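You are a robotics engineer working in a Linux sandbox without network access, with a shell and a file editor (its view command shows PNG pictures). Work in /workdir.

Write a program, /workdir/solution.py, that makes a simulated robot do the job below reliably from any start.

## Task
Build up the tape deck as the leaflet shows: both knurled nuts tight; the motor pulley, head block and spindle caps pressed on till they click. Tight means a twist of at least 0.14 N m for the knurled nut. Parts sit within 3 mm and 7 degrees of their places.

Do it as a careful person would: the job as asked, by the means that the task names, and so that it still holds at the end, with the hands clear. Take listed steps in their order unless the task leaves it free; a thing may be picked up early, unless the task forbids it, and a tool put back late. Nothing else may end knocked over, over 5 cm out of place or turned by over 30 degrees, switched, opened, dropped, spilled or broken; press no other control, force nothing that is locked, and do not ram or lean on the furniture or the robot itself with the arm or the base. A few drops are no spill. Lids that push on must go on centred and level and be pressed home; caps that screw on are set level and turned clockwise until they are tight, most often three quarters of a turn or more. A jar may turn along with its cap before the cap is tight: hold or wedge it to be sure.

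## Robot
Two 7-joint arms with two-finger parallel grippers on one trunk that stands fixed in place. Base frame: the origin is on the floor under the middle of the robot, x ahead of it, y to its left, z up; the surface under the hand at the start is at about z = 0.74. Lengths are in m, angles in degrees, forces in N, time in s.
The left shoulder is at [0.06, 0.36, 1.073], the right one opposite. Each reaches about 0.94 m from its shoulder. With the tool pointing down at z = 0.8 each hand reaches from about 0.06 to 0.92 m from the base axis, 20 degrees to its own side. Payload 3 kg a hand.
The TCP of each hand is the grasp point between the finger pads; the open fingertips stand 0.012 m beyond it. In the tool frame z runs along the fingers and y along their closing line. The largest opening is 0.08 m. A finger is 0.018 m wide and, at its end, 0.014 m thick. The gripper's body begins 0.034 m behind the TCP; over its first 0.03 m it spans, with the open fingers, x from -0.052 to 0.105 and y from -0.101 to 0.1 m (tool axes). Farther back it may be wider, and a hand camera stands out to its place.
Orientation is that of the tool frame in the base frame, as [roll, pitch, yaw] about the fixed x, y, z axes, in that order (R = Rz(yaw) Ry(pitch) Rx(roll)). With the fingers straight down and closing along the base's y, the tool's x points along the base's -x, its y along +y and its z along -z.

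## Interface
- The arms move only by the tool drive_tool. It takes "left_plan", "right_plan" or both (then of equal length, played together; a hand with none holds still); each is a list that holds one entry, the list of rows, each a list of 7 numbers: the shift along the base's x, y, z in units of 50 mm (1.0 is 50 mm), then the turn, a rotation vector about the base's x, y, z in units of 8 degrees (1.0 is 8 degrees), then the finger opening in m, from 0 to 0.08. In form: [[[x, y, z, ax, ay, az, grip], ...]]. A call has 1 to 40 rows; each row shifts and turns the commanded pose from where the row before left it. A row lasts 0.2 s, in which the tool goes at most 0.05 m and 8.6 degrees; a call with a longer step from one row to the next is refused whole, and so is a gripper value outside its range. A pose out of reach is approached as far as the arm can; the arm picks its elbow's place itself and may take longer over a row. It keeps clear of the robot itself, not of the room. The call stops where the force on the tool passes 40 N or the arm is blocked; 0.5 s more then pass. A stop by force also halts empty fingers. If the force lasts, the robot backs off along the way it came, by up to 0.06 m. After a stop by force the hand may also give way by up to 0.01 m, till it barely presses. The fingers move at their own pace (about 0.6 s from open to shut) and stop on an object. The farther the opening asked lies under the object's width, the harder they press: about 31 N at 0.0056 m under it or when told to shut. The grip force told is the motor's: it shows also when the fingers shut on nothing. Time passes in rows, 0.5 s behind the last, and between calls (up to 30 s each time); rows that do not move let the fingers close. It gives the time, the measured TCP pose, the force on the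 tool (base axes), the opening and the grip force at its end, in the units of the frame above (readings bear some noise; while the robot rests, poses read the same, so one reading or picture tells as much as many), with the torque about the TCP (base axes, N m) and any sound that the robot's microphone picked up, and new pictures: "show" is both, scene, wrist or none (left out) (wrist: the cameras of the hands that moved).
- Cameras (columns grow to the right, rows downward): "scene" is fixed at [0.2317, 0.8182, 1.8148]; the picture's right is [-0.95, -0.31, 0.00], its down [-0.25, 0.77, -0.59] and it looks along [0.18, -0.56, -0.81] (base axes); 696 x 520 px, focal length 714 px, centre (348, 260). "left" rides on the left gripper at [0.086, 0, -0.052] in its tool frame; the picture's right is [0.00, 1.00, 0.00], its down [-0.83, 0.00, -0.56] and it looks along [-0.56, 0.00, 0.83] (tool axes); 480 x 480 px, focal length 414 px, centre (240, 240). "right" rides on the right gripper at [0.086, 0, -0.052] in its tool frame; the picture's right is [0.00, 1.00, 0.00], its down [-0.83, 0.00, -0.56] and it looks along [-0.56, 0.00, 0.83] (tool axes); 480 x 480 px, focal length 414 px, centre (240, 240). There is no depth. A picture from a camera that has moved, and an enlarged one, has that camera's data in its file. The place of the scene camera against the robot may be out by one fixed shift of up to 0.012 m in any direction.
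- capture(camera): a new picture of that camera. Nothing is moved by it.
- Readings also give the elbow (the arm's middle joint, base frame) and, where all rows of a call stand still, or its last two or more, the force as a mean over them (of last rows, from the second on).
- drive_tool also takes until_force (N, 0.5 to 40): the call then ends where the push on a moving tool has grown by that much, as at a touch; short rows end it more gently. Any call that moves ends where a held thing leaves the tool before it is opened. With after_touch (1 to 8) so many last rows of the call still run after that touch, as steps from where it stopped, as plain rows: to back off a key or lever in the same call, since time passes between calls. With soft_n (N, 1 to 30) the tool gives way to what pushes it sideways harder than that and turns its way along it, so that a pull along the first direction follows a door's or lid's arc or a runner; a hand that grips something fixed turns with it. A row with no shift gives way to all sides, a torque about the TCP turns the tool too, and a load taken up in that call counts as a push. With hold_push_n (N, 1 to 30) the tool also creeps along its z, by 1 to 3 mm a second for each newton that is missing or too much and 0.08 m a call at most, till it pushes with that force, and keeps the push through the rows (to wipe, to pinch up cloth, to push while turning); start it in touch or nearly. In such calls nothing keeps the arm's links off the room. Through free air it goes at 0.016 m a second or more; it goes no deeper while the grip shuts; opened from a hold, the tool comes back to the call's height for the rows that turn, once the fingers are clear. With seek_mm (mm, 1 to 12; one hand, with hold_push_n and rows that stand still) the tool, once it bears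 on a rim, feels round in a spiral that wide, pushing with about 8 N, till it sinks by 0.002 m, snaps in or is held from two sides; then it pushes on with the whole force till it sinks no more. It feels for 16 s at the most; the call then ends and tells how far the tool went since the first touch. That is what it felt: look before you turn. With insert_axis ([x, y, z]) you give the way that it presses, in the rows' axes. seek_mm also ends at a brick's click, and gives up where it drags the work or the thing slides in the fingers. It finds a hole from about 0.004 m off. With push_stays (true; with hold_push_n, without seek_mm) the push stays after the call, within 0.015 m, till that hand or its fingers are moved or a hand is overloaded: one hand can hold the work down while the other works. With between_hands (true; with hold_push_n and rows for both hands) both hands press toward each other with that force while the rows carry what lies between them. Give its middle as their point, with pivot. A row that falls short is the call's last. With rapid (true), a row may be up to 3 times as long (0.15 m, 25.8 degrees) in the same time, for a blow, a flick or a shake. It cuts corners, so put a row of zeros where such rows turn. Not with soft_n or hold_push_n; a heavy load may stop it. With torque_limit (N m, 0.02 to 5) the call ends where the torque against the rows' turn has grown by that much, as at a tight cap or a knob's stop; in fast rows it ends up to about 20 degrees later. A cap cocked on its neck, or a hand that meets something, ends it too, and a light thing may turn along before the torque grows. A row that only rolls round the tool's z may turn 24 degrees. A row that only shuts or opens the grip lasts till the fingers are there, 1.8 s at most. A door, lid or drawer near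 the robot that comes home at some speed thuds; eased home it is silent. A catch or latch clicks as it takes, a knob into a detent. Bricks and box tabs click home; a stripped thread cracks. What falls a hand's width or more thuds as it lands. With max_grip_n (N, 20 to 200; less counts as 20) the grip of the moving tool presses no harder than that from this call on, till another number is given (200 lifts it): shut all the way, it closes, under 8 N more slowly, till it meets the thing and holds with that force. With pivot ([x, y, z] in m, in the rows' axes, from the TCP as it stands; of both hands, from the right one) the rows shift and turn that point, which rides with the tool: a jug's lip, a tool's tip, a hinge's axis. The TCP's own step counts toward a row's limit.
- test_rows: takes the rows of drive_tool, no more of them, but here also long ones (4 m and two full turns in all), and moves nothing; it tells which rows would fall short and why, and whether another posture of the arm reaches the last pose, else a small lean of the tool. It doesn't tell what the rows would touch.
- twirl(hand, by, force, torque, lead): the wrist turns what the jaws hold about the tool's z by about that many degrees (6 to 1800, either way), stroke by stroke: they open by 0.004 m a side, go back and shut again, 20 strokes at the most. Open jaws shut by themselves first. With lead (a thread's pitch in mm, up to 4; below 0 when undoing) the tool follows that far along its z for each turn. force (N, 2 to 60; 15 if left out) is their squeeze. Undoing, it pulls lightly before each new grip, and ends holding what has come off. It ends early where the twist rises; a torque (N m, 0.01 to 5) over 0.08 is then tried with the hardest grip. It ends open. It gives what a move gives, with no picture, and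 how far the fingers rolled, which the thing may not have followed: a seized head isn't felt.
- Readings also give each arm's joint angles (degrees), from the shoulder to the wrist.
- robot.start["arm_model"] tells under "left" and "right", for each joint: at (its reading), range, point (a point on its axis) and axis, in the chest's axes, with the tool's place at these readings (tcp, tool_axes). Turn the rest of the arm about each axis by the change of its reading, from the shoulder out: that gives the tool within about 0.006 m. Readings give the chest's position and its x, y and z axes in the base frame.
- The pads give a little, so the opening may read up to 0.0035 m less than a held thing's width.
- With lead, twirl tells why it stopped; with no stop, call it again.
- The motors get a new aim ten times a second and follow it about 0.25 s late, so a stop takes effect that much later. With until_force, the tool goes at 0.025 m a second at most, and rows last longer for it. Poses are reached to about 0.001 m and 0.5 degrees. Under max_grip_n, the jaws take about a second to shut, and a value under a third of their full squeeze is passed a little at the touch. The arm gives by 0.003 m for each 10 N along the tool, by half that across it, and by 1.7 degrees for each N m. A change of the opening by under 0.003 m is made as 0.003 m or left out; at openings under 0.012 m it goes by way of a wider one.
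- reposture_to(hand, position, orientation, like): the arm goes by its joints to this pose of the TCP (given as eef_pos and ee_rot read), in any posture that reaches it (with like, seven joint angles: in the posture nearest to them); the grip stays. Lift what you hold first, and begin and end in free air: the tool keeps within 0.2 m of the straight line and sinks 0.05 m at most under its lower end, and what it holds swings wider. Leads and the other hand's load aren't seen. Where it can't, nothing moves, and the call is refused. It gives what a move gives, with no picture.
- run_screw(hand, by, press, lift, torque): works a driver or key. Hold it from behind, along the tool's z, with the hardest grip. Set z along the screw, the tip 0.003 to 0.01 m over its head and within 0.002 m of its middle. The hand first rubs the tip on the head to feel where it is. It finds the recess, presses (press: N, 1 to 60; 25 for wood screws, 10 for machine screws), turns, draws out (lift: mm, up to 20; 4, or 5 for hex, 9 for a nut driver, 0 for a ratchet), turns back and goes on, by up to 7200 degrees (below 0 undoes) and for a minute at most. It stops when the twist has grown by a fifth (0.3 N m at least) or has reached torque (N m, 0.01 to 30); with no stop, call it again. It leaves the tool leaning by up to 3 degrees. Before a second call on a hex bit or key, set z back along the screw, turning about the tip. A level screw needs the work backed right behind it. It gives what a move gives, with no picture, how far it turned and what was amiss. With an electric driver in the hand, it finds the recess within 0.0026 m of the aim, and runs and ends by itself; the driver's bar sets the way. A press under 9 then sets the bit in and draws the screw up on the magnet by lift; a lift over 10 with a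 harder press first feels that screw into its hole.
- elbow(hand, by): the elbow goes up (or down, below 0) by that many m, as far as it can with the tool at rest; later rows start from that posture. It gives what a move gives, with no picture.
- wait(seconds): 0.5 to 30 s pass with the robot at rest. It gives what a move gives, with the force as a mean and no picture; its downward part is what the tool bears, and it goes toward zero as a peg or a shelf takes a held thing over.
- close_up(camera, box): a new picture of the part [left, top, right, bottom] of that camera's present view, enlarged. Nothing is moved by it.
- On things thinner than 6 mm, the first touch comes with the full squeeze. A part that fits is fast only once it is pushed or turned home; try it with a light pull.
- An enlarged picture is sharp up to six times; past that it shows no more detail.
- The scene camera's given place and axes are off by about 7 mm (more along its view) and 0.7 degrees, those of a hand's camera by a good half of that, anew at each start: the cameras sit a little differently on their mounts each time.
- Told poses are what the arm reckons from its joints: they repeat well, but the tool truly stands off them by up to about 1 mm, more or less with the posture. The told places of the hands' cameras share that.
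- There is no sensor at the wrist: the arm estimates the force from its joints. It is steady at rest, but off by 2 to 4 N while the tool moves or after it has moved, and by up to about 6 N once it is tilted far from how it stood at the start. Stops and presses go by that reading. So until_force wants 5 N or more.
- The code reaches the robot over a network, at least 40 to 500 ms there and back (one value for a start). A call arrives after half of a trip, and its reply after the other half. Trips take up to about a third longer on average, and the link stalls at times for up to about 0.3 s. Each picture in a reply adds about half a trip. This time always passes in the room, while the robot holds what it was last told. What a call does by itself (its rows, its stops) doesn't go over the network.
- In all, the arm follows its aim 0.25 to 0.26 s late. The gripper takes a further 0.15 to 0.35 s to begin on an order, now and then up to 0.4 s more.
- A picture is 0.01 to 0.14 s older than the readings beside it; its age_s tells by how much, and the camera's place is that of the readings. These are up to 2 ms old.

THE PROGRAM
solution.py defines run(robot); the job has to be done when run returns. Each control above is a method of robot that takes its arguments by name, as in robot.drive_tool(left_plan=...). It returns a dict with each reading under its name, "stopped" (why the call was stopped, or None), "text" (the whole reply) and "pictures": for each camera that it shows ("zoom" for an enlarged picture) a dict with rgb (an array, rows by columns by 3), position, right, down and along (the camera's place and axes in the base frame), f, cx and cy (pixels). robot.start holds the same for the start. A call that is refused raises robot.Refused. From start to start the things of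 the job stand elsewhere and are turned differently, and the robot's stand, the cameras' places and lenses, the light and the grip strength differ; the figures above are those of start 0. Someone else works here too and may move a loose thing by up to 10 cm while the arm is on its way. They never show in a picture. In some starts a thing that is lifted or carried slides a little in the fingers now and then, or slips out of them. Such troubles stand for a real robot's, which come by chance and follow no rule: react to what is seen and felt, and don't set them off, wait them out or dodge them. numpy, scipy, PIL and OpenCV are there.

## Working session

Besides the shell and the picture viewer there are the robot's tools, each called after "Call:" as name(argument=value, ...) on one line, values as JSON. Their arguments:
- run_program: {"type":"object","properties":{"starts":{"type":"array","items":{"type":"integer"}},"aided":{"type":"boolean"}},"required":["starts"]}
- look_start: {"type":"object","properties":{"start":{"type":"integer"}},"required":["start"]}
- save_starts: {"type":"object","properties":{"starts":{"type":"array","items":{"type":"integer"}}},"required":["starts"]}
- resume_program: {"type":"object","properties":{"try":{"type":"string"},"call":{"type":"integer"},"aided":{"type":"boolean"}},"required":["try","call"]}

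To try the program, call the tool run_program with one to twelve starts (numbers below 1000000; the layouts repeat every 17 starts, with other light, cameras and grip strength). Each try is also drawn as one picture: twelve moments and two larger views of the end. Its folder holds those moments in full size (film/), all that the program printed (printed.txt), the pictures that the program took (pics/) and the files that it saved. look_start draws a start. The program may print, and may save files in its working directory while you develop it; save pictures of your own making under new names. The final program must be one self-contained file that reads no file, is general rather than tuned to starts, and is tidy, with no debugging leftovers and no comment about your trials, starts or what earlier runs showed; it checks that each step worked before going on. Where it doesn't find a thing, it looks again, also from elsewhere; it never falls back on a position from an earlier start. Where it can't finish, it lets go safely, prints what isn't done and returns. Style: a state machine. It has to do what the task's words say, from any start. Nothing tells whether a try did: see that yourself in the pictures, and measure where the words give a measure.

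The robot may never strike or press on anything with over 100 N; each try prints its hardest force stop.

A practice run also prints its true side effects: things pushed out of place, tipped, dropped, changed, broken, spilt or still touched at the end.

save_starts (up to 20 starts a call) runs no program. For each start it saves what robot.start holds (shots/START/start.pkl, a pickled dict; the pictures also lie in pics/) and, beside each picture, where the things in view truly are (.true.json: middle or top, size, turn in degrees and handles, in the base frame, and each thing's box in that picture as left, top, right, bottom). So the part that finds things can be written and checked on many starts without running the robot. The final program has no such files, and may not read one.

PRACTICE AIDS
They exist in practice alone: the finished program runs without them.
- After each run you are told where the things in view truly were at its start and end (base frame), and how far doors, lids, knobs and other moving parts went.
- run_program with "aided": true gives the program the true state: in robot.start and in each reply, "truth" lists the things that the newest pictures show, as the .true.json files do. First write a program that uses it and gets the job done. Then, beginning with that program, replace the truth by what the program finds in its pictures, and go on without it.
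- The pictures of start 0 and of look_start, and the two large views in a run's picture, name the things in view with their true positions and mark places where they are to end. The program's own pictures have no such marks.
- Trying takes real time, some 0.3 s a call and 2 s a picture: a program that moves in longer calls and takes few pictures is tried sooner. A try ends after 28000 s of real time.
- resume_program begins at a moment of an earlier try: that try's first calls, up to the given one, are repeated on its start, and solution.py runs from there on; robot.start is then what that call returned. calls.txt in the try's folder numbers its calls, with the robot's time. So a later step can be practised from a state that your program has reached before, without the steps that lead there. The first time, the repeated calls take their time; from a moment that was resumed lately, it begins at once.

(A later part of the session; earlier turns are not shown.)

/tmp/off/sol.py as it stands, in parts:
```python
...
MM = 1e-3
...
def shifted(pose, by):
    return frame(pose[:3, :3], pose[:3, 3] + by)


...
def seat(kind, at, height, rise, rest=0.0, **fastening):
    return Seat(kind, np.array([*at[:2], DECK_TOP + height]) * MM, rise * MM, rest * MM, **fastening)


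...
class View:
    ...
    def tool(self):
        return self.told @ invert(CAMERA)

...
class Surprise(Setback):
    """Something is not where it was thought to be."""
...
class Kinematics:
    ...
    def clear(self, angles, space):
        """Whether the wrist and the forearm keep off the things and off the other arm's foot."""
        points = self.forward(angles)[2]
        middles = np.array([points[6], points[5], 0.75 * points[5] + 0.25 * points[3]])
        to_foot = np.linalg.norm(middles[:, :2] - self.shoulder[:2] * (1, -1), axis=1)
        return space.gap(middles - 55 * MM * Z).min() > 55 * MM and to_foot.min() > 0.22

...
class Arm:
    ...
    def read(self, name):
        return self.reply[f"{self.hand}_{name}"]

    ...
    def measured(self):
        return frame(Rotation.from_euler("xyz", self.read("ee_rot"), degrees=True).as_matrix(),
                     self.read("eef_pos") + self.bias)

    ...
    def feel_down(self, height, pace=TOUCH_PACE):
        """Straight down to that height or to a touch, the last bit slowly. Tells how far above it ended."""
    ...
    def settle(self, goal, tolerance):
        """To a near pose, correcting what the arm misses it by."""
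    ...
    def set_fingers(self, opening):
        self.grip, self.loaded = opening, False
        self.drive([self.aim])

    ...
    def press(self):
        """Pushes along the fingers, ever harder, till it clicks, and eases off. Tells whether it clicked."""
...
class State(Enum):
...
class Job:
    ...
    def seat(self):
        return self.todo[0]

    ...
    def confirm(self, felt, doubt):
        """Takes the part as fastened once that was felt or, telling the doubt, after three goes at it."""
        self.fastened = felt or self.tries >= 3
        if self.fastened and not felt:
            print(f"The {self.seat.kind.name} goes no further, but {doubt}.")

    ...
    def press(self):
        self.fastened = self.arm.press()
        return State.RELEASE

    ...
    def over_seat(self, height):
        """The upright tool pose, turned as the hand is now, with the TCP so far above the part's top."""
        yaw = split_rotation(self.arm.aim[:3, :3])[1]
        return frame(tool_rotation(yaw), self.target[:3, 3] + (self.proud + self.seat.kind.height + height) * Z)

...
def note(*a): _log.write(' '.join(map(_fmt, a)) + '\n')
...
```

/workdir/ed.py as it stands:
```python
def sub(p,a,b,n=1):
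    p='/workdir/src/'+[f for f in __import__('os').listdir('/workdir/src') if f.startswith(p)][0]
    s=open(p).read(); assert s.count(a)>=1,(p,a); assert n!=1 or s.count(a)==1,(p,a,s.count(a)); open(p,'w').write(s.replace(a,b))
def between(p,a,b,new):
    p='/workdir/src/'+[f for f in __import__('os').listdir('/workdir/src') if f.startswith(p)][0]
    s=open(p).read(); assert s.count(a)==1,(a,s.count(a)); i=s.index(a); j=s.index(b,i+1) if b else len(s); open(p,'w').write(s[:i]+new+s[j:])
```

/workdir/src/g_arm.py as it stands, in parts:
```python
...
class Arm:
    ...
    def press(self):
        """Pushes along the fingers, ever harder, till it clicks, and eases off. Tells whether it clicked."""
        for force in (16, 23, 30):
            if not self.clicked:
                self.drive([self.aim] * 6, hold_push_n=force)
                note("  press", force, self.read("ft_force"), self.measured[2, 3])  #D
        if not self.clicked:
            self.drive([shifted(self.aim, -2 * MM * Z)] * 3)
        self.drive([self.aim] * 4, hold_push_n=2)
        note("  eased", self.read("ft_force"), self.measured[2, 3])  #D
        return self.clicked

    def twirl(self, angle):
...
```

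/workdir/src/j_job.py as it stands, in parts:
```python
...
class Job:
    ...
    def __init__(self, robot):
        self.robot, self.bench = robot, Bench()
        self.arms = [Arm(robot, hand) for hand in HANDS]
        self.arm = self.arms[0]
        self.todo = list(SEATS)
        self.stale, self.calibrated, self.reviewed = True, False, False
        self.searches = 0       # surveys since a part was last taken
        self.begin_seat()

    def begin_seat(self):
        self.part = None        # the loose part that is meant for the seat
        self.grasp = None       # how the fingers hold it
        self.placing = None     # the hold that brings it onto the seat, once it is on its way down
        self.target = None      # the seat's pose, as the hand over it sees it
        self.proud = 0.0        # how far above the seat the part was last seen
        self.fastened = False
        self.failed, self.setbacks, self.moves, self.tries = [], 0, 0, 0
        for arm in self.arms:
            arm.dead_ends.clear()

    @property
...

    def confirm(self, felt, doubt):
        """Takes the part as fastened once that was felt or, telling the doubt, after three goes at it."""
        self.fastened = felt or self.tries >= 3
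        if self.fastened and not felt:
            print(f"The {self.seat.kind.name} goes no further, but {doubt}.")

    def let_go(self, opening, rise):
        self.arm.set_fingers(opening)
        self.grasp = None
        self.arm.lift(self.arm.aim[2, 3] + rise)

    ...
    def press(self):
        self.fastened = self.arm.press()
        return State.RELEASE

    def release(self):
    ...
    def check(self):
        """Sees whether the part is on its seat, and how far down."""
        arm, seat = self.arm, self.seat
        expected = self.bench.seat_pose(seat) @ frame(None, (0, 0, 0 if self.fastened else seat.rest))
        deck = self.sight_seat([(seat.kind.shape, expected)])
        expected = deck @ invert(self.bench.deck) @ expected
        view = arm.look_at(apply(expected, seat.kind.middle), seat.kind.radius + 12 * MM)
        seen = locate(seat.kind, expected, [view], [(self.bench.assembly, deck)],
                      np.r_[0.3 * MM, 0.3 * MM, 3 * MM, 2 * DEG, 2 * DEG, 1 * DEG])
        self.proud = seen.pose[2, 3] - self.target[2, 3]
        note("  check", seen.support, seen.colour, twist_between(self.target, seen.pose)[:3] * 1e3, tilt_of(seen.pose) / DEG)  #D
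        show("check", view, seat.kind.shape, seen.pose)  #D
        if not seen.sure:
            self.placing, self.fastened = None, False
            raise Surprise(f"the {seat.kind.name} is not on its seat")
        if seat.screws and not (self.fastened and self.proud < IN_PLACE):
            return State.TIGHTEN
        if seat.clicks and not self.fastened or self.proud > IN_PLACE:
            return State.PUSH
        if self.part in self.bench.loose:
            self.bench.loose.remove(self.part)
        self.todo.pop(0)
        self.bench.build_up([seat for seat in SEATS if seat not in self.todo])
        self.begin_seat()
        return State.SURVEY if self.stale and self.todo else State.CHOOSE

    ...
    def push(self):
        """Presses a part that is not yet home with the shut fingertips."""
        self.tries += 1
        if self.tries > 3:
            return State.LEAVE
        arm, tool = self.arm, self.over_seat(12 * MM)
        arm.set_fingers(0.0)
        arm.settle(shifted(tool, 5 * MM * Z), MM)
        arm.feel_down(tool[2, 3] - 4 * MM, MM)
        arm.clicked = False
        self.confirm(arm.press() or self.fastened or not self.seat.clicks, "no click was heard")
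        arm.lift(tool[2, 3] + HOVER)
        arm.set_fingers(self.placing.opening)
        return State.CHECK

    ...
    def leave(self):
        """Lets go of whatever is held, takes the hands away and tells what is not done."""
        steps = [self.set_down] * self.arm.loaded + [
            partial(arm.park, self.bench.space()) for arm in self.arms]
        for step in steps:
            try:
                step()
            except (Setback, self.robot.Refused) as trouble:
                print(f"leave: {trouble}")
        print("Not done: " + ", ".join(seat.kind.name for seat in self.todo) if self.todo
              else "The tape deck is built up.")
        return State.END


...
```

```bash
cd /workdir && cat e_drop.py && for s in runs/030_*; do echo "== $s"; grep -v "^    " $s/log.txt | grep -A14 "^RELEASE.*spindle cap" | grep -v "straighten\|settle\|  deck" | cut -c1-170 | head -32; done 2>/dev/null | head -150
```

```text
def run(robot):
    _ROBOT.append(_Counter(robot)); rng = np.random.default_rng(int(abs(robot.start["pictures"]["scene"]["position"][0]) * 1e6))
    job = Job(_ROBOT[0]); st = dict(drops={}, now=False, truth={})
    MODE = open('/workdir/dropmode.txt').read().strip()
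    cap = robot.capture
    def capture(**k):
        r = cap(**k)
        for t in r.get("truth") or []:
            st['truth'].setdefault(str(t.get('name')), set()).add(str(t.get('centre')) + str([t.get('yaw'), t.get('tilt')]))
        return r
    _ROBOT[0].capture = lambda **k: (_N.__setitem__(1, _N[1] + 1), capture(**k))[1]
    survey, carry, move, leave = job.survey, job.carry, Arm.move, job.leave
    def my_survey():
        st['truth'].clear()
        try: return survey()
        finally: note("  TRUTH", job.seat.kind.name, [(k, sorted(v)) for k, v in st['truth'].items() if job.seat.kind.name in k])
    def my_carry(goal, space):
        want = (4 if job.seat.kind is PLATE else 0) if MODE == 'plate' else st.setdefault(('want', id(job.seat)), int(rng.random() < (0.35 if job.seat.kind is PLATE else 0.55)))
        st['now'] = (st['drops'].get(id(job.seat), 0) < want and goal[2, 3] > 0.8 and job.grasp.width > THIN
                     and np.linalg.norm((goal - job.bench.seat_pose(job.seat))[:2, 3]) < 0.06)
        st['goal'] = goal
        try: return carry(goal, space)
        finally: st['now'] = False
    def my_move(arm, poses):
        if st['now'] and arm.loaded and len(poses) > 4:
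            st['now'] = False; st['drops'][id(job.seat)] = st['drops'].get(id(job.seat), 0) + 1
            d = np.array([np.linalg.norm((p - job.bench.deck)[:2, 3]) for p in poses])
            w = np.where(d < 0.2, 3.0, 1.0) * np.r_[0, np.maximum(np.linalg.norm(np.diff([p[:3, 3] for p in poses], axis=0), axis=1), 0.004)]
            i = int(rng.choice(len(poses), p=w / w.sum())); i = max(i - 2, 0)
            plan = arm.plan((poses + [poses[-1]] * 4)[:i + 4][:40])
            for row in plan[f"{arm.hand}_plan"][0][min(i, 36):]: row[6] = min(job.grasp.width + 0.012, 0.08)
            arm.grip, arm.loaded = min(job.grasp.width + 0.012, 0.08), False
            arm.take_in(arm.robot.drive_tool(**plan)); arm.aim = arm.measured
            note("DROP", job.seat.kind.name, "at", arm.aim[:3, 3], "in deck", apply(invert(job.bench.deck), arm.aim[:3, 3]) * 1e3)
            job.setbacks = PATIENCE - 6
            raise Surprise("dropped on purpose")
        return move(arm, poses)
    def my_leave():
        if not job.todo or job.reviewed or job.arm.loaded: return leave()
        seat = job.seat; note("SKIP", seat.kind.name)
        gone = [seat] + [s for s in job.todo if (seat.kind is PLATE and s.kind in (NUT, PINCH, HEAD)) or (seat.kind is REEL and s.kind is CAP and (s.place == seat.place)[:2].all())]
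        st.setdefault('skipped', []).extend(gone)
        job.todo = [s for s in job.todo if s not in gone]; job.begin_seat(); job.stale = False
        return State.CHOOSE if job.todo and MODE != 'plate' else leave()
    press = job.press
    def my_press():
        if rng.random() < 0.3:
            note("NOPRESS", job.seat.kind.name); return State.RELEASE
        return press()
    empty = Bench.empty_seats
    def my_empty(self, views):
        found = empty(self, views); note("EMPTY", [s.kind.name for s in found])
        if not job.reviewed and not st.get('skipped') and not found:
            found = [[s for s in SEATS if s.kind in (NUT, PINCH, HEAD, GUIDE, CAP)][int(rng.integers(8))]]; note("FAKE", found[0].kind.name)
        return found
    Bench.empty_seats, job.press = my_empty, my_press
    Bench.build_up = lambda self, seats, _b=Bench.build_up: _b(self, [s for s in seats if s not in st.get('skipped', [])])
    choose = job.choose
    job.choose = lambda: leave() if not job.todo and st.get('skipped') or MODE == 'plate' and not any(s.kind is PLATE for s in job.todo) else choose()
    job.survey, job.carry, Arm.move, job.leave = my_survey, my_carry, my_move, my_leave
    global checkpoint
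    ck0 = checkpoint
    def checkpoint(j, state):
        keep = {k: j.__dict__.pop(k) for k in ('survey', 'carry', 'leave', 'choose', 'press')}
        try: ck0(j, state)
        finally: j.__dict__.update(keep)
    job.run()
== runs/030_start110
RELEASE t=2066 spindle cap left [ 21  41   5  93  -4  44 -88]
CHECK t=2070 spindle cap left [ 20  36   5  94  -4  49 -88]
  check 0.9186 1 [-0.235 -0.188  0.561] 0.2224
CHOOSE t=2070 spindle cap left [ 20  36   5  94  -4  49 -88]
INSPECT t=2070 spindle cap left [ 20  36   5  94  -4  49 -88]
  closer 2 ((0.8824 1)) ((spindl 0 212) (spindl 179 137) (spindl 179 136) (spindl 179 136))
  fine [ 446.438 -130.887  757.923] [-0.002 -0.003  1.   ] low 9.439
PICK t=2090 spindle cap right [ 16   2  14 147  -1  30 -59]
  grasp right lean -7.701e-05 yaw 45 w 0.015 0.029 held [-0.  0. 14.] v 4.272
  hover 0.8803 1 [-0.006  0.448 -0.111]
--
RELEASE t=2243 spindle cap right [ 37  30   4 114  -3  35  25]
  reply right None snap [518.114  40.185 835.29 ] 0.0251
CHECK t=2247 spindle cap right [ 36  24   4 114  -2  40  25]
  check 0.904 1 [0.275 0.072 2.217] 0.1654
PUSH t=2247 spindle cap right [ 36  24   4 114  -2  40  25]
  reply right stopped in row 11 (right hand): the force on the tool changed by as much as was asked; the commanded pose now lies on the row's line, as far along as  None 
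  press 16 (-4.3 -3.8 16.2) 0.8509
  press 23 (-3.4 -3.2 23.2) 0.8506
  press 30 (-6.3 -5.2 29.8) 0.8505
  eased (1.7 1.8 2.4) 0.8507
CHECK t=2266 spindle cap right [ 36  24   5 114  -2  41  25]
  check 0.8991 1 [0.328 0.02  2.223] 0.1735
== runs/030_start111
RELEASE t=2910 spindle cap left [ 13  30  -4 114   4  35  16]
CHECK t=2913 spindle cap left [ 13  24  -4 114   3  41  17]
  check 0.8438 0.9851 [ 0.159 -0.232  1.112] 0.7877
CHOOSE t=2913 spindle cap left [ 13  24  -4 114   3  41  17]
TROUBLE no spindle cap is in sight
RECOVER t=2913 spindle cap left [ 13  24  -4 114   3  41  17]
SURVEY t=2916 spindle cap left [ 13  25  -4 113   3  41  17]
calibrated 0.6877 [0.609 0.181 0.741] ()
--
RELEASE t=3687 spindle cap left [ 18  36   6 102  -5  41  21]
CHECK t=3690 spindle cap left [ 17  32   6 101  -4  46  21]
  check 0.9057 1 [0.209 0.016 1.835] 0.1637
PUSH t=3690 spindle cap left [ 17  32   6 101  -4  46  21]
  reply left stopped in row 11 (left hand): the force on the tool changed by as much as was asked; the commanded pose now lies on the row's line, as far along as t snap [
  press 16 (-5.2 0.4 16.4) 0.8502
  press 23 (-8.3 1.5 22.5) 0.8503
  press 30 (-11.2 1.2 29.8) 0.8503
  eased (-0.3 -3.7 2.5) 0.8503
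CHECK t=3709 spindle cap left [ 17  31   6 102  -4  46  21]
  check 0.8868 1 [ 0.165 -0.044  1.864] 0.1018
PUSH t=3709 spindle cap left [ 17  31   6 102  -4  46  21]
== runs/030_start112
RELEASE t=2504 spindle cap right [ 44  11   4 146  -2  21 -18]
CHECK t=2508 spindle cap right [ 43   3   5 147   0  29 -20]
  check 0.8921 1 [-0.118  0.537  2.251] 0.4749
PUSH t=2508 spindle cap right [ 43   3   5 147   0  29 -20]
  reply right stopped in row 10 (right hand): the force on the tool changed by as much as was asked; the commanded pose now lies on the row's line, as far along as  snap 
  press 16 (-5.6 -4.9 16.1) 0.8511
  press 23 (-7.3 -7.3 23.9) 0.8511
  press 30 (-6.6 -10.6 32.9) 0.851
  eased (-3.2 -1.1 3.5) 0.8512
CHECK t=2525 spindle cap right [ 43   2   6 147   0  30 -19]
  check 0.9001 1 [-0.082  0.494  2.306] 0.4731
PUSH t=2525 spindle cap right [ 43   2   6 147   0  30 -19]
--
RELEASE t=2805 spindle cap left [ 30  18   2 133  -1  27  24]
CHECK t=2808 spindle cap left [ 30  11   2 134  -1  34  24]
  check 0.8934 1 [0.302 0.089 0.387] 0.3167
CHOOSE t=2808 () left [ 30  11   2 134  -1  34  24]
REVIEW t=2808 () left [ 30  11   2 134  -1  34  24]
  review motor pulley ((0.7541 0.6967 0.1265) (0.7495 0.948 0.1279) (0.7803 0.9562 0.128))
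  review flywheel ((0.7252 0.7272 0.255) (0.6358 0.8302 0.2684) (0.6564 0.9209 0.218))
  review idler wheel ((0.7919 0.95 0.3773) (0.8288 0.9782 0.3506) (0.8178 1 0.3848))
  review head plate ((0.86 0.9943 0.6127) (0.8533 0.9921 0.6028) (0.8583 0.9979 0.5953))
  review knurled nut ((0.6981 0.7134 0.1107) (0.6644 0.7676 0.1116) (0.7434 0.8186 0.1133))
  review knurled nut ((0.7036 0.8208 0.1118) (0.683 0.6984 0.1111) (0.6604 0.667 0.1107))
  review pinch roller ((0.8213 0.8331 0.1181) (0.7859 0.8674 0.1177) (0.77 0.8398 0.1268))
== runs/030_start113
RELEASE t=2200 spindle cap right [41 42 -4 91  4 45 14]
  reply right None snap [612.328  64.513 834.006] 0.025
CHECK t=2203 spindle cap right [41 38 -4 91  3 49 14]
  check 0.895 1 [0.11  0.204 1.284] 0.1271
PUSH t=2203 spindle cap right [41 38 -4 91  3 49 14]
  reply right stopped in row 11 (right hand): the force on the tool changed by as much as was asked; the commanded pose now lies on the row's line, as far along as  None 
  press 16 (-2.3 -4.3 16.2) 0.8496
  press 23 (-3.9 -4.7 22.8) 0.8497
  press 30 (-6.5 -7.1 30.2) 0.8497
  eased (1.4 -0.4 2.2) 0.8507
CHECK t=2221 spindle cap right [40 37 -3 91  2 51 15]
  check 0.9065 1 [0.116 0.024 1.614] 0.1033
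--
RELEASE t=2405 spindle cap right [ 35  30 -10 114   9  35  17]
CHECK t=2409 spindle cap right [ 36  24 -11 115   7  40  19]
  check 0.9078 1 [0.174 0.277 1.744] 0.0547
PUSH t=2409 spindle cap right [ 36  24 -11 115   7  40  19]
  reply right stopped in row 11 (right hand): the force on the tool changed by as much as was asked; the commanded pose now lies on the row's line, as far along as  snap 
  press 16 (-2.3 -2.5 15) 0.85
  press 23 (-7 -3.3 22.7) 0.85
  press 30 (-6.3 -3.5 28.4) 0.85
  eased (-0.1 -0.8 3.9) 0.8498
CHECK t=2427 spindle cap right [ 36  24 -11 114   6  42  19]
  check 0.89 1 [0.329 0.334 1.938] 0.08795
PUSH t=2427 spindle cap right [ 36  24 -11 114   6  42  19]
== runs/030_start114
RELEASE t=2768 spindle cap right [ 39  56  12  66 -12  57   5]
CHECK t=2772 spindle cap right [ 39  52  13  67 -11  61   5]
  check 0.8827 0.9949 [-0.247  0.707  1.824] 0.2586
PUSH t=2772 spindle cap right [ 39  52  13  67 -11  61   5]
  reply right None snap [570.423 207.924 848.891] 0
  press 16 (-3 -5.1 15.5) 0.8489
  eased (1.8 0.2 1.9) 0.8501
CHECK t=2785 spindle cap right [ 39  52  13  67 -11  62   5]
  check 0.8969 0.9979 [0.055 0.457 0.589] 0.4091
CHOOSE t=2785 spindle cap right [ 39  52  13  67 -11  62   5]
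TROUBLE no spindle cap is in sight
RECOVER t=2785 spindle cap right [ 39  52  13  67 -11  62   5]
--
RELEASE t=3208 spindle cap left [ 8 44  7 88 -7 47 22]
CHECK t=3211 spindle cap left [ 8 39  8 89 -7 51 22]
  check 0.9142 1 [0.228 0.235 1.25 ] 0.1685
PUSH t=3211 spindle cap left [ 8 39  8 89 -7 51 22]
  reply left None snap [733.797 171.316 848.602] 0
  press 16 (-7.1 0.9 16.8) 0.8486
  eased (-1 -0.6 2.8) 0.8484
CHECK t=3225 spindle cap left [ 8 38  8 90 -6 51 21]
  check 0.8931 1 [0.238 0.322 0.3  ] 0.1951
CHOOSE t=3225 () left [ 8 38  8 90 -6 51 21]
REVIEW t=3225 () left [ 8 38  8 90 -6 51 21]
== runs/030_start115
RELEASE t=2648 spindle cap left [ -7  38  16 102 -14  41   7]
  reply left None snap [711.146 270.512 834.873] 0.0252
CHECK t=2652 spindle cap left [ -7  33  17 102 -13  46   5]
  check 0.9172 1 [0.25  0.156 1.119] 0.2657
PUSH t=2652 spindle cap left [ -7  33  17 102 -13  46   5]
  press 16 (-4.5 -0.6 17.3) 0.8501
  press 23 (-7.2 -0.3 22.8) 0.85
  press 30 (-9.8 0.7 30.1) 0.8498
  eased (2 -1.8 2.2) 0.8501
CHECK t=2672 spindle cap left [ -7  32  17 102 -12  47   5]
  check 0.9213 0.9998 [0.239 0.09  1.173] 0.272
PUSH t=2672 spindle cap left [ -7  32  17 102 -12  47   5]
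--
RELEASE t=2762 spindle cap right [31 69  9 43 -9 67  3]
CHECK t=2766 spindle cap right [31 64  9 44 -9 71  3]
  check 0.8869 1 [0.317 0.125 0.778] 0.3281
CHOOSE t=2766 () right [31 64  9 44 -9 71  3]
REVIEW t=2766 () right [31 64  9 44 -9 71  3]
  review motor pulley ((0.7421 0.9193 0.118) (0.7473 0.9048 0.1211) (0.7542 0.7088 0.1268))
  review flywheel ((0.6747 0.7802 0.1643) (0.7641 0.8108 0.1658) (0.7764 0.7458 0.241))
  review idler wheel ((0.8048 0.9829 0.3549) (0.8094 0.9755 0.3739) (0.8091 0.9777 0.3817))
  review head plate ((0.9112 0.9912 0.5894) (0.8835 0.9869 0.6012) (0.8545 0.9313 0.5944))
  review knurled nut ((0.6872 0.7646 0.1127) (0.6448 0.6459 0.1117) (0.6712 0.7405 0.1097))
  review knurled nut ((0.7149 0.7473 0.1127) (0.6908 0.9088 0.1129) (0.6797 0.9306 0.1122))
  review pinch roller ((0.8136 0.9543 0.1377) (0.7965 0.9612 0.1383) (0.8401 0.8604 0.1222))
  review head block ((0.7868 0.7347 0.2073) (0.7977 0.7719 0.1702) (0.8239 0.7701 0.2281))
```

```bash
cd /workdir && python - <<'EOF'
import glob,re,collections
res=collections.defaultdict(list)
for r in sorted(glob.glob('runs/02[3-9]_*')):
    try: L=[l.rstrip() for l in open(r+'/log.txt') if not l.startswith('    ')]
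    except: continue
    st=None; name=None; snapstate=None
    for l in L:
        m=re.match(r'([A-Z_]+) t=\d+ (.*?) (left|right)',l)
        if m:
            st,name=m.group(1),m.group(2)
            if st=='FIT': snapstate=None
        if 'snap' in l: snapstate=st
        if l.startswith('  check') and name in('spindle cap','motor pulley','head block'):
            v=re.search(r'\[(.*?)\]',l).group(1).split()
            res[name].append((round(float(v[2]),1),snapstate,r[5:]))
for k,v in res.items():
    print(k,len(v),collections.Counter(s for _,s,_ in v))
    print('  ',sorted(x[0] for x in v))
    print('  ',sorted(v,key=lambda x:-x[0])[:6])
EOF
```

```text
motor pulley 47 Counter({'PRESS': 47})
   [-0.3, -0.2, -0.0, 0.2, 0.2, 0.2, 0.2, 0.3, 0.3, 0.3, 0.3, 0.3, 0.3, 0.3, 0.3, 0.3, 0.4, 0.4, 0.4, 0.4, 0.4, 0.4, 0.4, 0.4, 0.4, 0.5, 0.5, 0.5, 0.5, 0.5, 0.5, 0.5, 0.5, 0.5, 0.5, 0.5, 0.5, 0.5, 0.5, 0.6, 0.6, 0.6, 0.6, 0.6, 0.7, 0.7, 0.8]
   [(0.8, 'PRESS', '027_start73'), (0.7, 'PRESS', '023_start62'), (0.7, 'PRESS', '023_start63'), (0.6, 'PRESS', '023_start52'), (0.6, 'PRESS', '026_start73'), (0.6, 'PRESS', '026_start74')]
head block 33 Counter({'PRESS': 33})
   [-1.3, -1.3, -1.3, -1.2, -1.2, -1.2, -1.1, -1.1, -1.1, -1.0, -1.0, -1.0, -0.9, -0.9, -0.9, -0.9, -0.9, -0.9, -0.9, -0.8, -0.8, -0.8, -0.8, -0.8, -0.8, -0.7, -0.7, -0.7, -0.7, -0.6, -0.6, -0.6, -0.4]
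   [(-0.4, 'PRESS', '029_start105'), (-0.6, 'PRESS', '026_start83'), (-0.6, 'PRESS', '028_start97'), (-0.6, 'PRESS', '029_start100'), (-0.7, 'PRESS', '023_start62'), (-0.7, 'PRESS', '023_start64')]
spindle cap 69 Counter({'PRESS': 69})
   [-0.1, -0.1, -0.1, -0.1, -0.0, -0.0, 0.0, 0.1, 0.1, 0.1, 0.1, 0.2, 0.2, 0.2, 0.2, 0.2, 0.2, 0.2, 0.2, 0.2, 0.3, 0.3, 0.3, 0.3, 0.4, 0.4, 0.4, 0.4, 0.4, 0.4, 0.4, 0.4, 0.4, 0.4, 0.5, 0.5, 0.5, 0.5, 0.5, 0.5, 0.5, 0.5, 0.5, 0.5, 0.6, 0.6, 0.6, 0.6, 0.6, 0.6, 0.6, 0.6, 0.6, 0.6, 0.7, 0.7, 0.7, 0.7, 0.7, 0.7, 0.7, 0.8, 0.8, 0.8, 0.9, 0.9, 0.9, 1.0, 1.0]
   [(1.0, 'PRESS', '023_start51'), (1.0, 'PRESS', '026_start80'), (0.9, 'PRESS', '026_start69'), (0.9, 'PRESS', '026_start78'), (0.9, 'PRESS', '029_start100'), (0.8, 'PRESS', '023_start59')]
```

```bash
cd /workdir && python - <<'EOF'
from ed import *
sub('j_','''        self.searches = 0       # surveys since a part was last taken
''','''        self.searches = 0       # surveys since a part was last taken
        self.doubts = []
''')
sub('j_','''            arm.dead_ends.clear()
''','''            arm.dead_ends, arm.clicked = [], False
''')
between('j_','    def confirm(','    def let_go','''    def confirm(self, felt, doubt):
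        """Takes the part as fastened once that was felt or, noting the doubt, after three goes at it."""
        self.fastened = felt or self.tries >= 3
        if self.fastened and not felt:
            self.doubts.append(f"the {self.seat.kind.name} goes no further, but {doubt}")

''')
sub('j_','''        self.fastened = self.arm.press()
        return State.RELEASE
''','''        self.arm.press()
        return State.RELEASE
''')
sub('j_','''            self.placing, self.fastened = None, False
            raise Surprise(f"the {seat.kind.name} is not on its seat")
''','''            self.placing, self.fastened, arm.clicked = None, False, False
            raise Surprise(f"the {seat.kind.name} is not on its seat")
        self.fastened |= seat.clicks and arm.clicked
''')
sub('j_','''        arm, tool = self.arm, self.over_seat(12 * MM)
        arm.set_fingers(0.0)
        arm.settle(shifted(tool, 5 * MM * Z), MM)
        arm.feel_down(tool[2, 3] - 4 * MM, MM)
        arm.clicked = False
        self.confirm(arm.press() or self.fastened or not self.seat.clicks, "no click was heard")
''','''        arm, tool = self.arm, self.over_seat(12 * MM)
        arm.clicked = False
        arm.set_fingers(0.0)
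        arm.settle(shifted(tool, 5 * MM * Z), MM)
        arm.feel_down(tool[2, 3], MM)
        arm.press()
        self.confirm(arm.clicked or self.fastened or not self.seat.clicks, "no click was heard")
''')
sub('j_','''        print("Not done: " + ", ".join(seat.kind.name for seat in self.todo) if self.todo
              else "The tape deck is built up.")
''','''        if self.todo:
            print("Not done:", ", ".join(seat.kind.name for seat in self.todo))
        if self.doubts:
            print("In doubt:", "; ".join(self.doubts))
        if not self.todo and not self.doubts:
            print("The tape deck is built up.")
''')
sub('g_','''        """Pushes along the fingers, ever harder, till it clicks, and eases off. Tells whether it clicked."""''','''        """Pushes along the fingers, ever harder, till it clicks, and eases off."""''')
sub('g_','''        note("  eased", self.read("ft_force"), self.measured[2, 3])  #D
        return self.clicked
''','''        note("  eased", self.read("ft_force"), self.measured[2, 3])  #D
''')
EOF
cat src/i_plan.py src/f_space.py
```

```text
# ---------------------------------------------------------------- planning how to hold things

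LEANS = np.arange(-35, 56, 5) * DEG
RELEASE_LEANS = np.arange(-35, 56, 2.5) * DEG
RELEASE_UPS = np.c_[np.sin(RELEASE_LEANS), 0 * RELEASE_LEANS, -np.cos(RELEASE_LEANS)]   # in the tool frame
HAND_BOTTOM = np.minimum((finger_points(0) @ RELEASE_UPS.T).min(0) - TIP_ROOM - 0.3 * MM,
                         (BODY_POINTS @ RELEASE_UPS.T).min(0) - BODY_ROOM - 1 * MM)
PAD_SPOTS = np.array(list(product((0, -3, 3, -5.5, 5.5), (0,), (2, 5, 7.5, 9.5)))) * MM
MOST_DROP = 4.5 * MM
LEAST_LEEWAY = 0.7 * MM
ASKEW = 12 * DEG    # a part that sits more askew in the fingers is set down and taken anew
THIN = 6 * MM       # so is one that hangs by a pin thinner than this


class Manner(Enum):
    """Ways to take a part, the best first."""
    IN_LINE = auto()    # by a grip, with the fingers along its axis, so that it can go straight to its seat
    LEANING = auto()    # by a grip, at any lean, to stand it up or to move it
    LOOSE = auto()      # across it anyhow, to get it out of a tight place


@dataclass(eq=False)
class Hold:
    """A pose of the hand about a part of that width, with the opening to come or to leave by."""
    tool: np.ndarray
    held: np.ndarray            # the part's pose in the tool frame
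    width: float
    opening: float
    value: float
    play: float = 0.0           # by how much the part may get narrower, as it swings in the fingers
    then: np.ndarray = None     # the hand's pose for taking the part anew
    arm: Arm = None


def count_alike(tool, others, reach):
    return sum(np.abs(tool[:3, :3] - other[:3, :3]).max() < 0.3 and np.linalg.norm((tool - other)[:2, 3]) < reach
               for other in others)


def safety(leeway):
    return np.interp(leeway / MM, (0, 2, 4, 8), (-2, 1, 2, 2.3))


def progress(kind, tilt):
    """How near a part is to standing upright, once it is let go at this tilt."""
    return np.interp(tilt, np.r_[np.array([0, 0.4, 0.7, 1]) * kind.topple, np.array([90, 112, 125, 180]) * DEG],
                     (10, 9.2, 7.2, 3, 4.5, 3.2, 0, 0.5))


def release_values(kind, rotation, places):
    """For a part held so, at each release lean: its progress, and how far the hand reaches below it."""
    drop = np.maximum((kind.points @ rotation.T @ RELEASE_UPS.T).min(0) + places @ RELEASE_UPS.T - HAND_BOTTOM, 0)
    gain = progress(kind, kind.tilt(RELEASE_UPS @ rotation[:, 2])) - 0.35 * drop / MM
    return np.where(drop < MOST_DROP, gain, -np.inf), drop


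def facing(kind, pose, up):
    """Of the two poses that a reversible part has, the one whose top is up."""
    if kind.reversible and pose[:3, 2] @ up < 0:
        return pose @ frame(turn(np.pi * X), kind.height * Z)
    return pose


def closing_lines(rotation, grip):
    """The nearly level directions in which the fingers can shut on a grip of a part turned so."""
    if grip.across is not None:
        lines = [rotation @ grip.across]
    elif abs(rotation[2, 2]) > np.cos(8 * DEG):
        lines = [rotation @ turn(angle * Z) @ X for angle in np.arange(0, 180, 15) * DEG]
    else:
        lines = [unit(np.cross(rotation[:, 2], Z))]
    return [sign * line for line in lines for sign in (1, -1) if abs(line[2]) < np.sin(14 * DEG)]


def loose_grips(kind, rotation):
    """Grips straight across a part that is turned so, from all sides, the narrowest first."""
    grips = []
    for yaw in np.arange(0, 180, 15) * DEG:
        across, along = turn(yaw * Z)[:2] @ rotation
        extent = (kind.points - kind.middle) @ across
        middle = kind.middle + across * (extent.max() + extent.min()) / 2
        grips.append(Grip(np.ptp(extent), middle - 3.5 * MM * along, middle + 3.5 * MM * along, across))
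    return sorted((grip for grip in grips if grip.width < OPEN), key=lambda grip: grip.width)


def places_in_hand(kind, grip, rotation, lean):
    """Where the part's origin may lie in the tool frame when it is turned so, and how well it is held.

    The fingers, coming down at that lean, have to get past the part's wider portions.
    """
    line, points = grip.line @ rotation.T, kind.points @ rotation.T
    places = (PAD_SPOTS - line[1::max(3, len(line) // 9), None]).reshape(-1, 3)
    places = places[np.unique(np.rint(places / (1.5 * MM)), axis=0, return_index=True)[1]]
    x, _, z = np.moveaxis(line + places[:, None], -1, 0)
    on_pad = (np.abs(x) < 8 * MM) * np.interp(z / MM, (-6, -5, 8, 11.5), (0, 1, 1, 0.5), right=0)
    length = on_pad.sum(1)
    off_middle = np.abs((x * on_pad).sum(1)) / np.maximum(length, 1)
    off_balance = np.abs((rotation @ kind.middle + places)[:, 0])
    x, y, z = np.moveaxis(points + places[:, None], -1, 0)
    wider, depth = np.abs(y) - grip.width / 2, 13.2 * MM - z
    swept = depth * np.tan(lean) / 2 * (wider > 2.5 * MM)
    snags = ((wider > 0.6 * MM) & (depth > 0) & (np.abs(x - swept) < 10.5 * MM + np.abs(swept))
             | (np.abs(x) < 25 * MM) & (z < -29 * MM)).any(1)
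    good = (length >= 4) & ~snags
    return places[good], (0.2 * np.minimum(length, 10) - (0.1 * off_middle + 0.015 * off_balance) / MM)[good]


def find_grasps(part, space, manner):
    """Holds that the hand has room for."""
    kind, grasps, in_line = part.kind, [], manner is Manner.IN_LINE
    pose = facing(kind, part.pose, Z)
    bottom = min(kind.bottom(pose), space.height(part.middle))
    grips = [grip for grip in kind.grips if grip.width > THIN or not in_line]
    for rank, grip in enumerate(loose_grips(kind, pose[:3, :3]) if manner is Manner.LOOSE else grips):
        play = grip.width / 2 * (manner is Manner.LOOSE)
        for line in closing_lines(pose[:3, :3], grip):
            yaw = np.arctan2(-line[0], line[1])
            roll = turn_between(turn(yaw * Z) @ Y, line)
            axis = (roll @ turn(yaw * Z)).T @ pose[:3, 2]
            for lean in [np.arctan2(axis[0], axis[2])] if in_line else LEANS:
                if abs(lean) > LEANS[-1] or in_line and abs(axis[1]) > 0.1:
                    continue
                rotation = roll @ tool_rotation(yaw, lean)
                in_hand = rotation.T @ pose[:3, :3]
                places, values = places_in_hand(kind, grip, in_hand, lean)
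                values = values - 0.3 * abs(lean) - 0.3 * rank
                if not in_line:
                    values = values + release_values(kind, in_hand, places)[0].max(1)
                points = pose[:3, 3] - places @ rotation.T
                tips = points[:, 2] + (finger_points(grip.width) @ rotation[2]).min() - bottom
                usable = np.isfinite(values) & (tips > 0)
                if not usable.any():
                    continue
                tools = np.array([frame(rotation, point) for point in points[usable]])
                openings, leeway = space.best_openings(tools, grip.width, np.array([7, 5, 3.5, 2]) * MM)
                values = (values + 0.15 * np.minimum(tips, 4 * MM) / MM)[usable] + safety(leeway)
                grasps += [Hold(tools[i], facing(kind, invert(tools[i]) @ pose, -Z), grip.width, openings[i],
                                values[i], play) for i in np.argsort(-values)[:3]
                           if leeway[i] > LEAST_LEEWAY and openings[i] <= OPEN]
    return grasps


class Planner:
    """Plans the holds for one part on its way to one seat."""

    def __init__(self, bench, arms, part, seat, failed):
        self.bench, self.arms, self.part, self.seat, self.failed = bench, arms, part, seat, failed
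        self.space = bench.space(without=part)
        self.seat_space = bench.space(without=part, near=bench.seat_pose(seat)[:3, 3])

    def best_for(self, arm, holds, count=1):
        """The best of the holds that this arm reaches, its strain and earlier failures counted in."""
        chosen = []
        for hold in sorted(holds, key=lambda hold: -hold.value):
            if len(chosen) >= count and hold.value <= chosen[count - 1].value:
                break
            cost = 1.5 * arm.joints.strain(hold.tool, self.space) + 0.5 * arm.distance(hold.tool[:3, 3])
            if hold.then is not None and np.isfinite(cost):
                cost += min(3, *(other.joints.strain(hold.then, self.space) for other in self.arms))
            cost += 1.5 * count_alike(hold.tool, self.failed, 25 * MM)
            if np.isfinite(cost) and not count_alike(hold.tool, arm.dead_ends, 50 * MM):
                chosen = sorted([*chosen, replace(hold, arm=arm, value=hold.value - cost)],
                                key=lambda hold: -hold.value)
        return chosen[:count]

    def pick(self):
        """A hold with which the part can go straight to its seat, else one to set it down better."""
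        near = self.bench.space(without=self.part, near=self.part.middle)
        for manner in Manner:
            sequel, count = (self.fit, 10) if manner is Manner.IN_LINE else (self.rest, 4)
            grasps = find_grasps(self.part, near, manner)
            pairs = [(grasp, sequel(grasp)) for arm in self.arms for grasp in self.best_for(arm, grasps, count)]
            if any(following for _, following in pairs):
                return max((pair for pair in pairs if pair[1]), key=lambda pair: pair[0].value + 0.7 * pair[1].value)[0]
        raise Surprise(f"no hand can take the {self.part.kind.name} where it lies")

    def onto(self, grasp, pose, spins, space):
        """The hold that brings the part, grasped so, to a pose turned by one of the spins; or None."""
        tools = [pose @ frame(turn(spin * DEG * Z)) @ invert(grasp.held) for spin in spins]
        openings, leeway = space.best_openings(tools, grasp.width, np.array([5, 3.5, 2]) * MM)
        holds = [replace(grasp, tool=tool, opening=opening, value=safety(room) - 0.1 * abs(wrap(
            split_rotation(tool[:3, :3])[1] - grasp.arm.heading(tool[:3, 3]))))
            for tool, opening, room in zip(tools, openings, leeway) if room > LEAST_LEEWAY]
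        return next(iter(self.best_for(grasp.arm, holds)), None)

    def fit(self, grasp):
        """The hold that puts the part, grasped so, on the seat; or None."""
        if angle_between(grasp.held[:3, 2], -Z) > ASKEW or grasp.width < THIN or grasp.play:
            return None
        spins = range(0, 360, 10 if self.seat.kind.round else 360)
        return self.onto(grasp, self.bench.seat_pose(self.seat), spins, self.seat_space)

    @cached_property
    def spots(self):
        """Free level places between and on the boards, and how well each suits the next pick."""
        bench, radius = self.bench, self.part.kind.radius
        corners = np.vstack([apply(pose, np.array(list(product((-135, 135), (-65, 65), (0,)))) * MM)
                             for _, pose in bench.boards])[:, :2]
        points = Grid(corners.min(0), corners.max(0), 15 * MM).points(0).reshape(-1, 3)
        points = points[Delaunay(corners).find_simplex(points[:, :2]) >= 0]
        points[:, 2] = self.space.height(points)
        around = [self.space.height(points + (radius + 14 * MM) * turn(angle * Z) @ X)
                  for angle in np.arange(8) * np.pi / 4]
        room = self.space.gap(points + 2 * MM * Z) - radius
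        seat = bench.seat_pose(self.seat)[:3, 3]
        awkward = np.min([np.maximum(np.abs(np.linalg.norm((points - arm.joints.shoulder)[:, :2], axis=1)
                                            - 0.54) - 0.14, 0) + max(arm.distance(seat) - 0.74, 0) * 2
                          for arm in self.arms], 0)
        values = (np.minimum(room, 35 * MM) / (25 * MM) - awkward / (30 * MM)
                  + np.minimum(self.space.gap(points + 45 * MM * Z), 0.11) / 0.07
                  - np.linalg.norm(points - self.part.middle, axis=1))
        good = ((np.abs(around - points[:, 2]) < MM).all(0) & (room > 14 * MM)
                & (points[:, 2] < bench.table + (BOARD_TOP + 1) * MM))
        best = np.flatnonzero(good)[np.argsort(-values[good])[:70]]
        return points[best], values[best]

    def rest(self, grasp):
        """The hold that sets the part, grasped so, down on a free place as upright as can be; or None."""
        kind, held, (spots, spot_values), holds = self.part.kind, grasp.held, self.spots, []
        if kind is PLATE and np.linalg.norm((self.part.pose - self.bench.plate_home)[:3, 3]) > 15 * MM:
            return self.onto(grasp, self.bench.plate_home, (0, 180), self.space)
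        (gains,), (drops,) = release_values(kind, held[:3, :3], held[None, :3, 3])
        opening = min(grasp.width + 12 * MM, OPEN)
        for i, yaw in product(np.argsort(-gains)[:3], np.arange(0, 360, 30) * DEG):
            if not np.isfinite(gains[i]) or not len(spots):
                break
            rotation = tool_rotation(yaw, RELEASE_LEANS[i])
            offset = rotation @ apply(held, kind.middle)
            offset[2] = (apply(held, kind.points) @ rotation[2]).min() - drops[i]
            tools = np.array([frame(rotation, spot - offset) for spot in spots])
            leeway = np.minimum(self.space.body_room(tools), self.space.finger_room(tools, opening))
            values = gains[i] + spot_values + np.minimum(leeway, 15 * MM) / (15 * MM)
            values -= 2 * (np.abs(rotation - grasp.tool[:3, :3]).max() < 0.6 and not kind.round)
            top, thens = rotation @ held[:3, 2], [None] * len(spots)
            if kind.tilt(top[2]) > kind.topple:
                righting = tool_rotation(np.arctan2(-top[1], -top[0]), -22 * DEG)
                thens = [frame(righting, spot + 16 * MM * Z) for spot in spots]
                values += np.interp(self.space.body_room(thens), (0, 15 * MM), (-3, 0))
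            holds += [replace(grasp, tool=tool, opening=opening, value=value, then=then)
                      for tool, value, then, room in zip(tools, values, thens, leeway) if room > 5 * MM]
        return next(iter(self.best_for(grasp.arm, holds)), None)

    def lookouts(self, arm, place, count):
        """Tool poses from which the camera sees a place from different sides."""
        heading, blockers = arm.heading(place), self.bench.blockers(without=self.part)
        above = arm.joints.shoulder + np.clip(arm.distance(place), 0.37, 0.73) * turn(heading * Z) @ X
        above[2] = max(place[2] + 0.13, TRAVEL_HEIGHTS[0] + 0.01)
        around = place + 7 * MM * np.array([Z, X, Y, -X, -Y])
        tools, shown = [], []
        for yaw in heading + np.arange(-150, 151, 30) * DEG:
            for tool in (frame(tool_rotation(yaw), above + rise * Z) for rise in (0, 0.04, 0.08)):
                view = arm.lens.taken_from(tool)
                share = view.open_to(around, blockers).mean()
                if (view.inside(view.project(around)[0], 40).all() and share > 0.5
                        and self.space.body_room([shifted(tool, -15 * MM * Z)])[0] > 12 * MM
                        and arm.joints.strain(tool, self.space) < 1.2):
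                    tools.append(tool)
                    shown.append(share)
                    break
        chosen = []
        while tools and len(chosen) < count:
            apart = [min((angle_between(tool[:3, 0], other[:3, 0]) for other in chosen), default=0) for tool in tools]
            effort = [angle_between(tool[:3, 0], (chosen or [arm.aim])[-1][:3, 0]) for tool in tools]
            best = int(np.argmax(np.minimum(apart, 90 * DEG) - 0.3 * np.array(effort) + 4 * np.array(shown)))
            chosen.append(tools.pop(best))
            del shown[best]
        return chosen
# ---------------------------------------------------------------- room for the hand

TIP_ROOM, BODY_ROOM = 1.3 * MM, 4 * MM


def face_points(low, high, step):
    """Points all over the faces of a box, given in mm."""
    axes = [np.linspace(a, b, int(np.ceil((b - a) / step)) + 1) for a, b in zip(low, high)]
    points = np.stack(np.meshgrid(*axes), -1).reshape(-1, 3)
    return points[((points == low) | (points == high)).any(1)] * MM


@lru_cache(64)
def finger_points(opening):
    """Points on both fingers, which taper toward their tips, in the tool frame."""
    points = face_points((-9, 0, -33), (9, 14.5, 12), 3)
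    points[:, 0] *= np.interp(points[:, 2], (-20 * MM, 0), (1.2, 1))
    points[:, 1] *= np.interp(points[:, 2], (-20 * MM, 12 * MM), (1.83, 1))
    return np.vstack([apply(pose, points) for pose in finger_poses(frame(), opening)])


BODY_POINTS = np.vstack([
    face_points((-21, -102, -100), (21, 102, -34), 9), face_points((-52, -16, -84), (-30, 16, -49), 9),
    face_points((66, -16, -78), (106, 16, -39), 9),
    [(45 * MM * np.cos(angle), 45 * MM * np.sin(angle), z * MM)
     for angle in spread(0, 2 * np.pi, 0.2) for z in (-107, -120, -135, -150)]])


class Space:
    """Level by level, how far the nearest thing is. All things are taken to reach down to the table,
    so a pose that is free can be reached from straight above."""

    def __init__(self, things, table, grid):
        self.grid = grid
        self.heights = np.full(grid.size, table, np.float32)
        hulls = [apply(pose, corners) for shape, pose in things for corners in shape.hulls]
        for corners in sorted(hulls, key=lambda corners: corners[:, 2].max()):
            cells = np.rint(16 * (corners[:, :2] - grid.low) / grid.cell).astype(np.int32)[:, ::-1]
            top = table + np.rint((corners[:, 2].max() - table) / MM) * MM
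            cv2.fillConvexPoly(self.heights, cv2.convexHull(cells.copy()), max(top, table), shift=4)
        self.levels = np.unique(self.heights)
        self.gaps = np.full((len(self.levels) + 1, *grid.size), 255, np.uint8)
        for gaps, level in zip(self.gaps, self.levels):
            cells = cv2.distanceTransform((self.heights < level).astype(np.uint8), cv2.DIST_L2, 5)
            gaps[:] = np.minimum(4 * cells, 255)

    def cells(self, points):
        cells = self.grid.index(points).clip(0, np.array(self.grid.size) - 1)
        return cells[..., 0], cells[..., 1]

    def height(self, points):
        return self.heights[self.cells(points)]

    def gap(self, points):
        """The level distance from each point to the nearest thing that reaches its height."""
        return self.gaps[np.searchsorted(self.levels, points[..., 2]), *self.cells(points)] * (self.grid.cell / 4)

    def room(self, tools, points, below):
        """For each tool pose, the least gap around its points, which also keep that far above things."""
        tools = np.asarray(tools)
        return np.concatenate([
            self.gap(points @ some[:, :3, :3].transpose(0, 2, 1) + some[:, None, :3, 3] - below * Z).min(1)
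            for some in np.array_split(tools, len(tools) // 200 + 1)])

    def body_room(self, tools):
        return self.room(tools, BODY_POINTS, BODY_ROOM) - BODY_ROOM

    def finger_room(self, tools, opening):
        return self.room(tools, finger_points(opening), TIP_ROOM)

    def best_openings(self, tools, width, gaps):
        """For each tool pose about a part: the best opening, and how far the hand may then stray."""
        tools = np.asarray(tools)
        leeway = np.minimum(self.body_room(tools), self.finger_room(tools, width) * 2)
        free = leeway > 0
        choices = np.zeros((len(gaps), len(tools)))
        for choice, gap in zip(choices, gaps if free.any() else ()):
            choice[free] = np.minimum(self.finger_room(tools[free], width + 2 * gap), gap)
        return width + 2 * np.array(gaps)[choices.argmax(0)], np.minimum(leeway, choices.max(0))
```

```bash
cd /workdir && (python t24.py 0 1 2 3 4 5 6 7 8 > /tmp/s1.txt 2>&1 &) ; python t24.py 9 10 11 12 13 14 15 16 > /tmp/s2.txt 2>&1; sleep 45; cat /tmp/s1.txt /tmp/s2.txt
```

```text
0 fly:315 idl:315 ree:327 gui:184 ree:349 gui:172 hea:417 pin:182 mot:126 spi:129 spi:193 hea:111 knu:133 knu:135 | ree:108S ree:73S hea:101S knu:64S hea:48S hea:50S knu:60S hea:32S hea:33S t 12 41
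1 fly:321 idl:339 ree:360 gui:186 ree:383 gui:137 hea:487 pin:212 mot:129 spi:193 spi:189 hea:207 knu:137 knu:102 | ree:118S knu:63S idl:117S ree:47S hea:34S knu:63S knu:55S hea:32S t 7 40
2 fly:336 idl:377 ree:352 gui:205 ree:352 gui:201 hea:483 pin:170 mot:164 spi:179 spi:175 hea:244 knu:144 knu:164 | ree:91S ree:61S ree:47S knu:42S ree:37S ree:37S knu:72S knu:74S knu:52S hea:74S knu:45S mot:30S idl:37S knu:30S t 6 46
3 fly:250 idl:335 ree:368 gui:140 ree:346 gui:200 hea:434 pin:194 mot:133 spi:104 spi:176 hea:202 knu:159 knu:119 | hea:39S mot:34S t 10 42
4 fly:282 idl:271 ree:350 gui:169 ree:353 gui:114 hea:450(!hea d5 a0) pin:188 mot:82 spi:82 spi:96 hea:152 knu:141 knu:211 | ree:41S gui:78S knu:47S gui:53S hea:54S t 9 38
5 fly:325 idl:336 ree:372 gui:197 ree:398 gui:191 hea:456 pin:172 mot:126 spi:193 spi:189 hea:219 knu:141 knu:135 | ree:45S knu:38S hea:112S knu:32S knu:75S gui:101S gui:76S fly:41S knu:38S idl:32S t 7 41
6 fly:273 idl:377 ree:351 gui:205 ree:381 gui:204 hea:465 pin:175 mot:108 spi:194 spi:195 hea:159 knu:141 knu:130 | hea:99S ree:51S knu:47S knu:34S knu:62S hea:36S knu:59S knu:57S knu:43S t 7 44
7 fly:263 idl:285 ree:350 gui:185 ree:353 gui:209 hea:439 pin:163 mot:97 spi:171 spi:179 hea:136 knu:122 knu:144 | ree:116S ree:113S knu:60S hea:81S gui:63S knu:49S gui:61S hea:38S hea:31S t 6 42
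8 fly:383 idl:293 ree:356 gui:210 ree:371 gui:224 hea:458 pin:195 mot:157 spi:183 spi:191 hea:159 knu:128 knu:122 | knu:40S hea:116S gui:84S gui:70S pin:30S t 7 36
9 fly:263 idl:329 ree:380 gui:183 ree:344 gui:182 hea:440 pin:126 mot:110 spi:117 spi:190 hea:198 knu:141 knu:126 | ree:68S knu:41S hea:108S knu:78S gui:59S idl:53S t 14 46
10 fly:288 idl:268 ree:349 gui:161 ree:320 gui:184 hea:474 pin:178 mot:102 spi:111 spi:130 hea:203 knu:122 knu:136 | hea:98S knu:35S knu:34S ree:83S ree:53S ree:50S knu:49S gui:51S t 11 35
11 fly:290 idl:312 ree:303 gui:162 ree:355 gui:179 hea:382 pin:178 mot:84 spi:164 spi:170 hea:135(!hea d1 a179) knu:131 knu:132 | ree:59S idl:100S knu:42S knu:39S t 10 47
12 fly:336 idl:273 ree:346 gui:159 ree:330 gui:180 hea:487 pin:194 mot:118 spi:139 spi:146 hea:225 knu:137 knu:111 | ree:110S hea:65S hea:49S hea:48S ree:33S gui:84S gui:90S knu:62S knu:35S t 9 47
13 fly:284 idl:332 ree:331 gui:191 ree:354 gui:161 hea:458 pin:201 mot:109 spi:159 spi:160 hea:185 knu:136 knu:143 | hea:89S ree:71S hea:66S knu:52S knu:73S t 8 45
14 fly:284 idl:284 ree:363 gui:208 ree:331 gui:182 hea:429 pin:193 mot:149 spi:186 spi:194 hea:210 knu:136 knu:152 | ree:102S hea:109S hea:99S knu:53S ree:48S pin:85S knu:67S gui:51S idl:38S hea:30S t 9 44
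15 fly:278 idl:350 ree:358 gui:186 ree:342 gui:149 hea:455 pin:140 mot:114 spi:168 spi:167 hea:217 knu:130 knu:119 | knu:36S gui:59S knu:38S t 7 41
16 fly:304 idl:254 ree:360 gui:182 ree:323 gui:100 hea:473 pin:188 mot:112 spi:169 spi:109 hea:209 knu:124 knu:144 | ree:106S hea:100S hea:110S knu:35S ree:90S hea:38S knu:56S knu:48S knu:49S ree:36S ree:34S t 9 38
```

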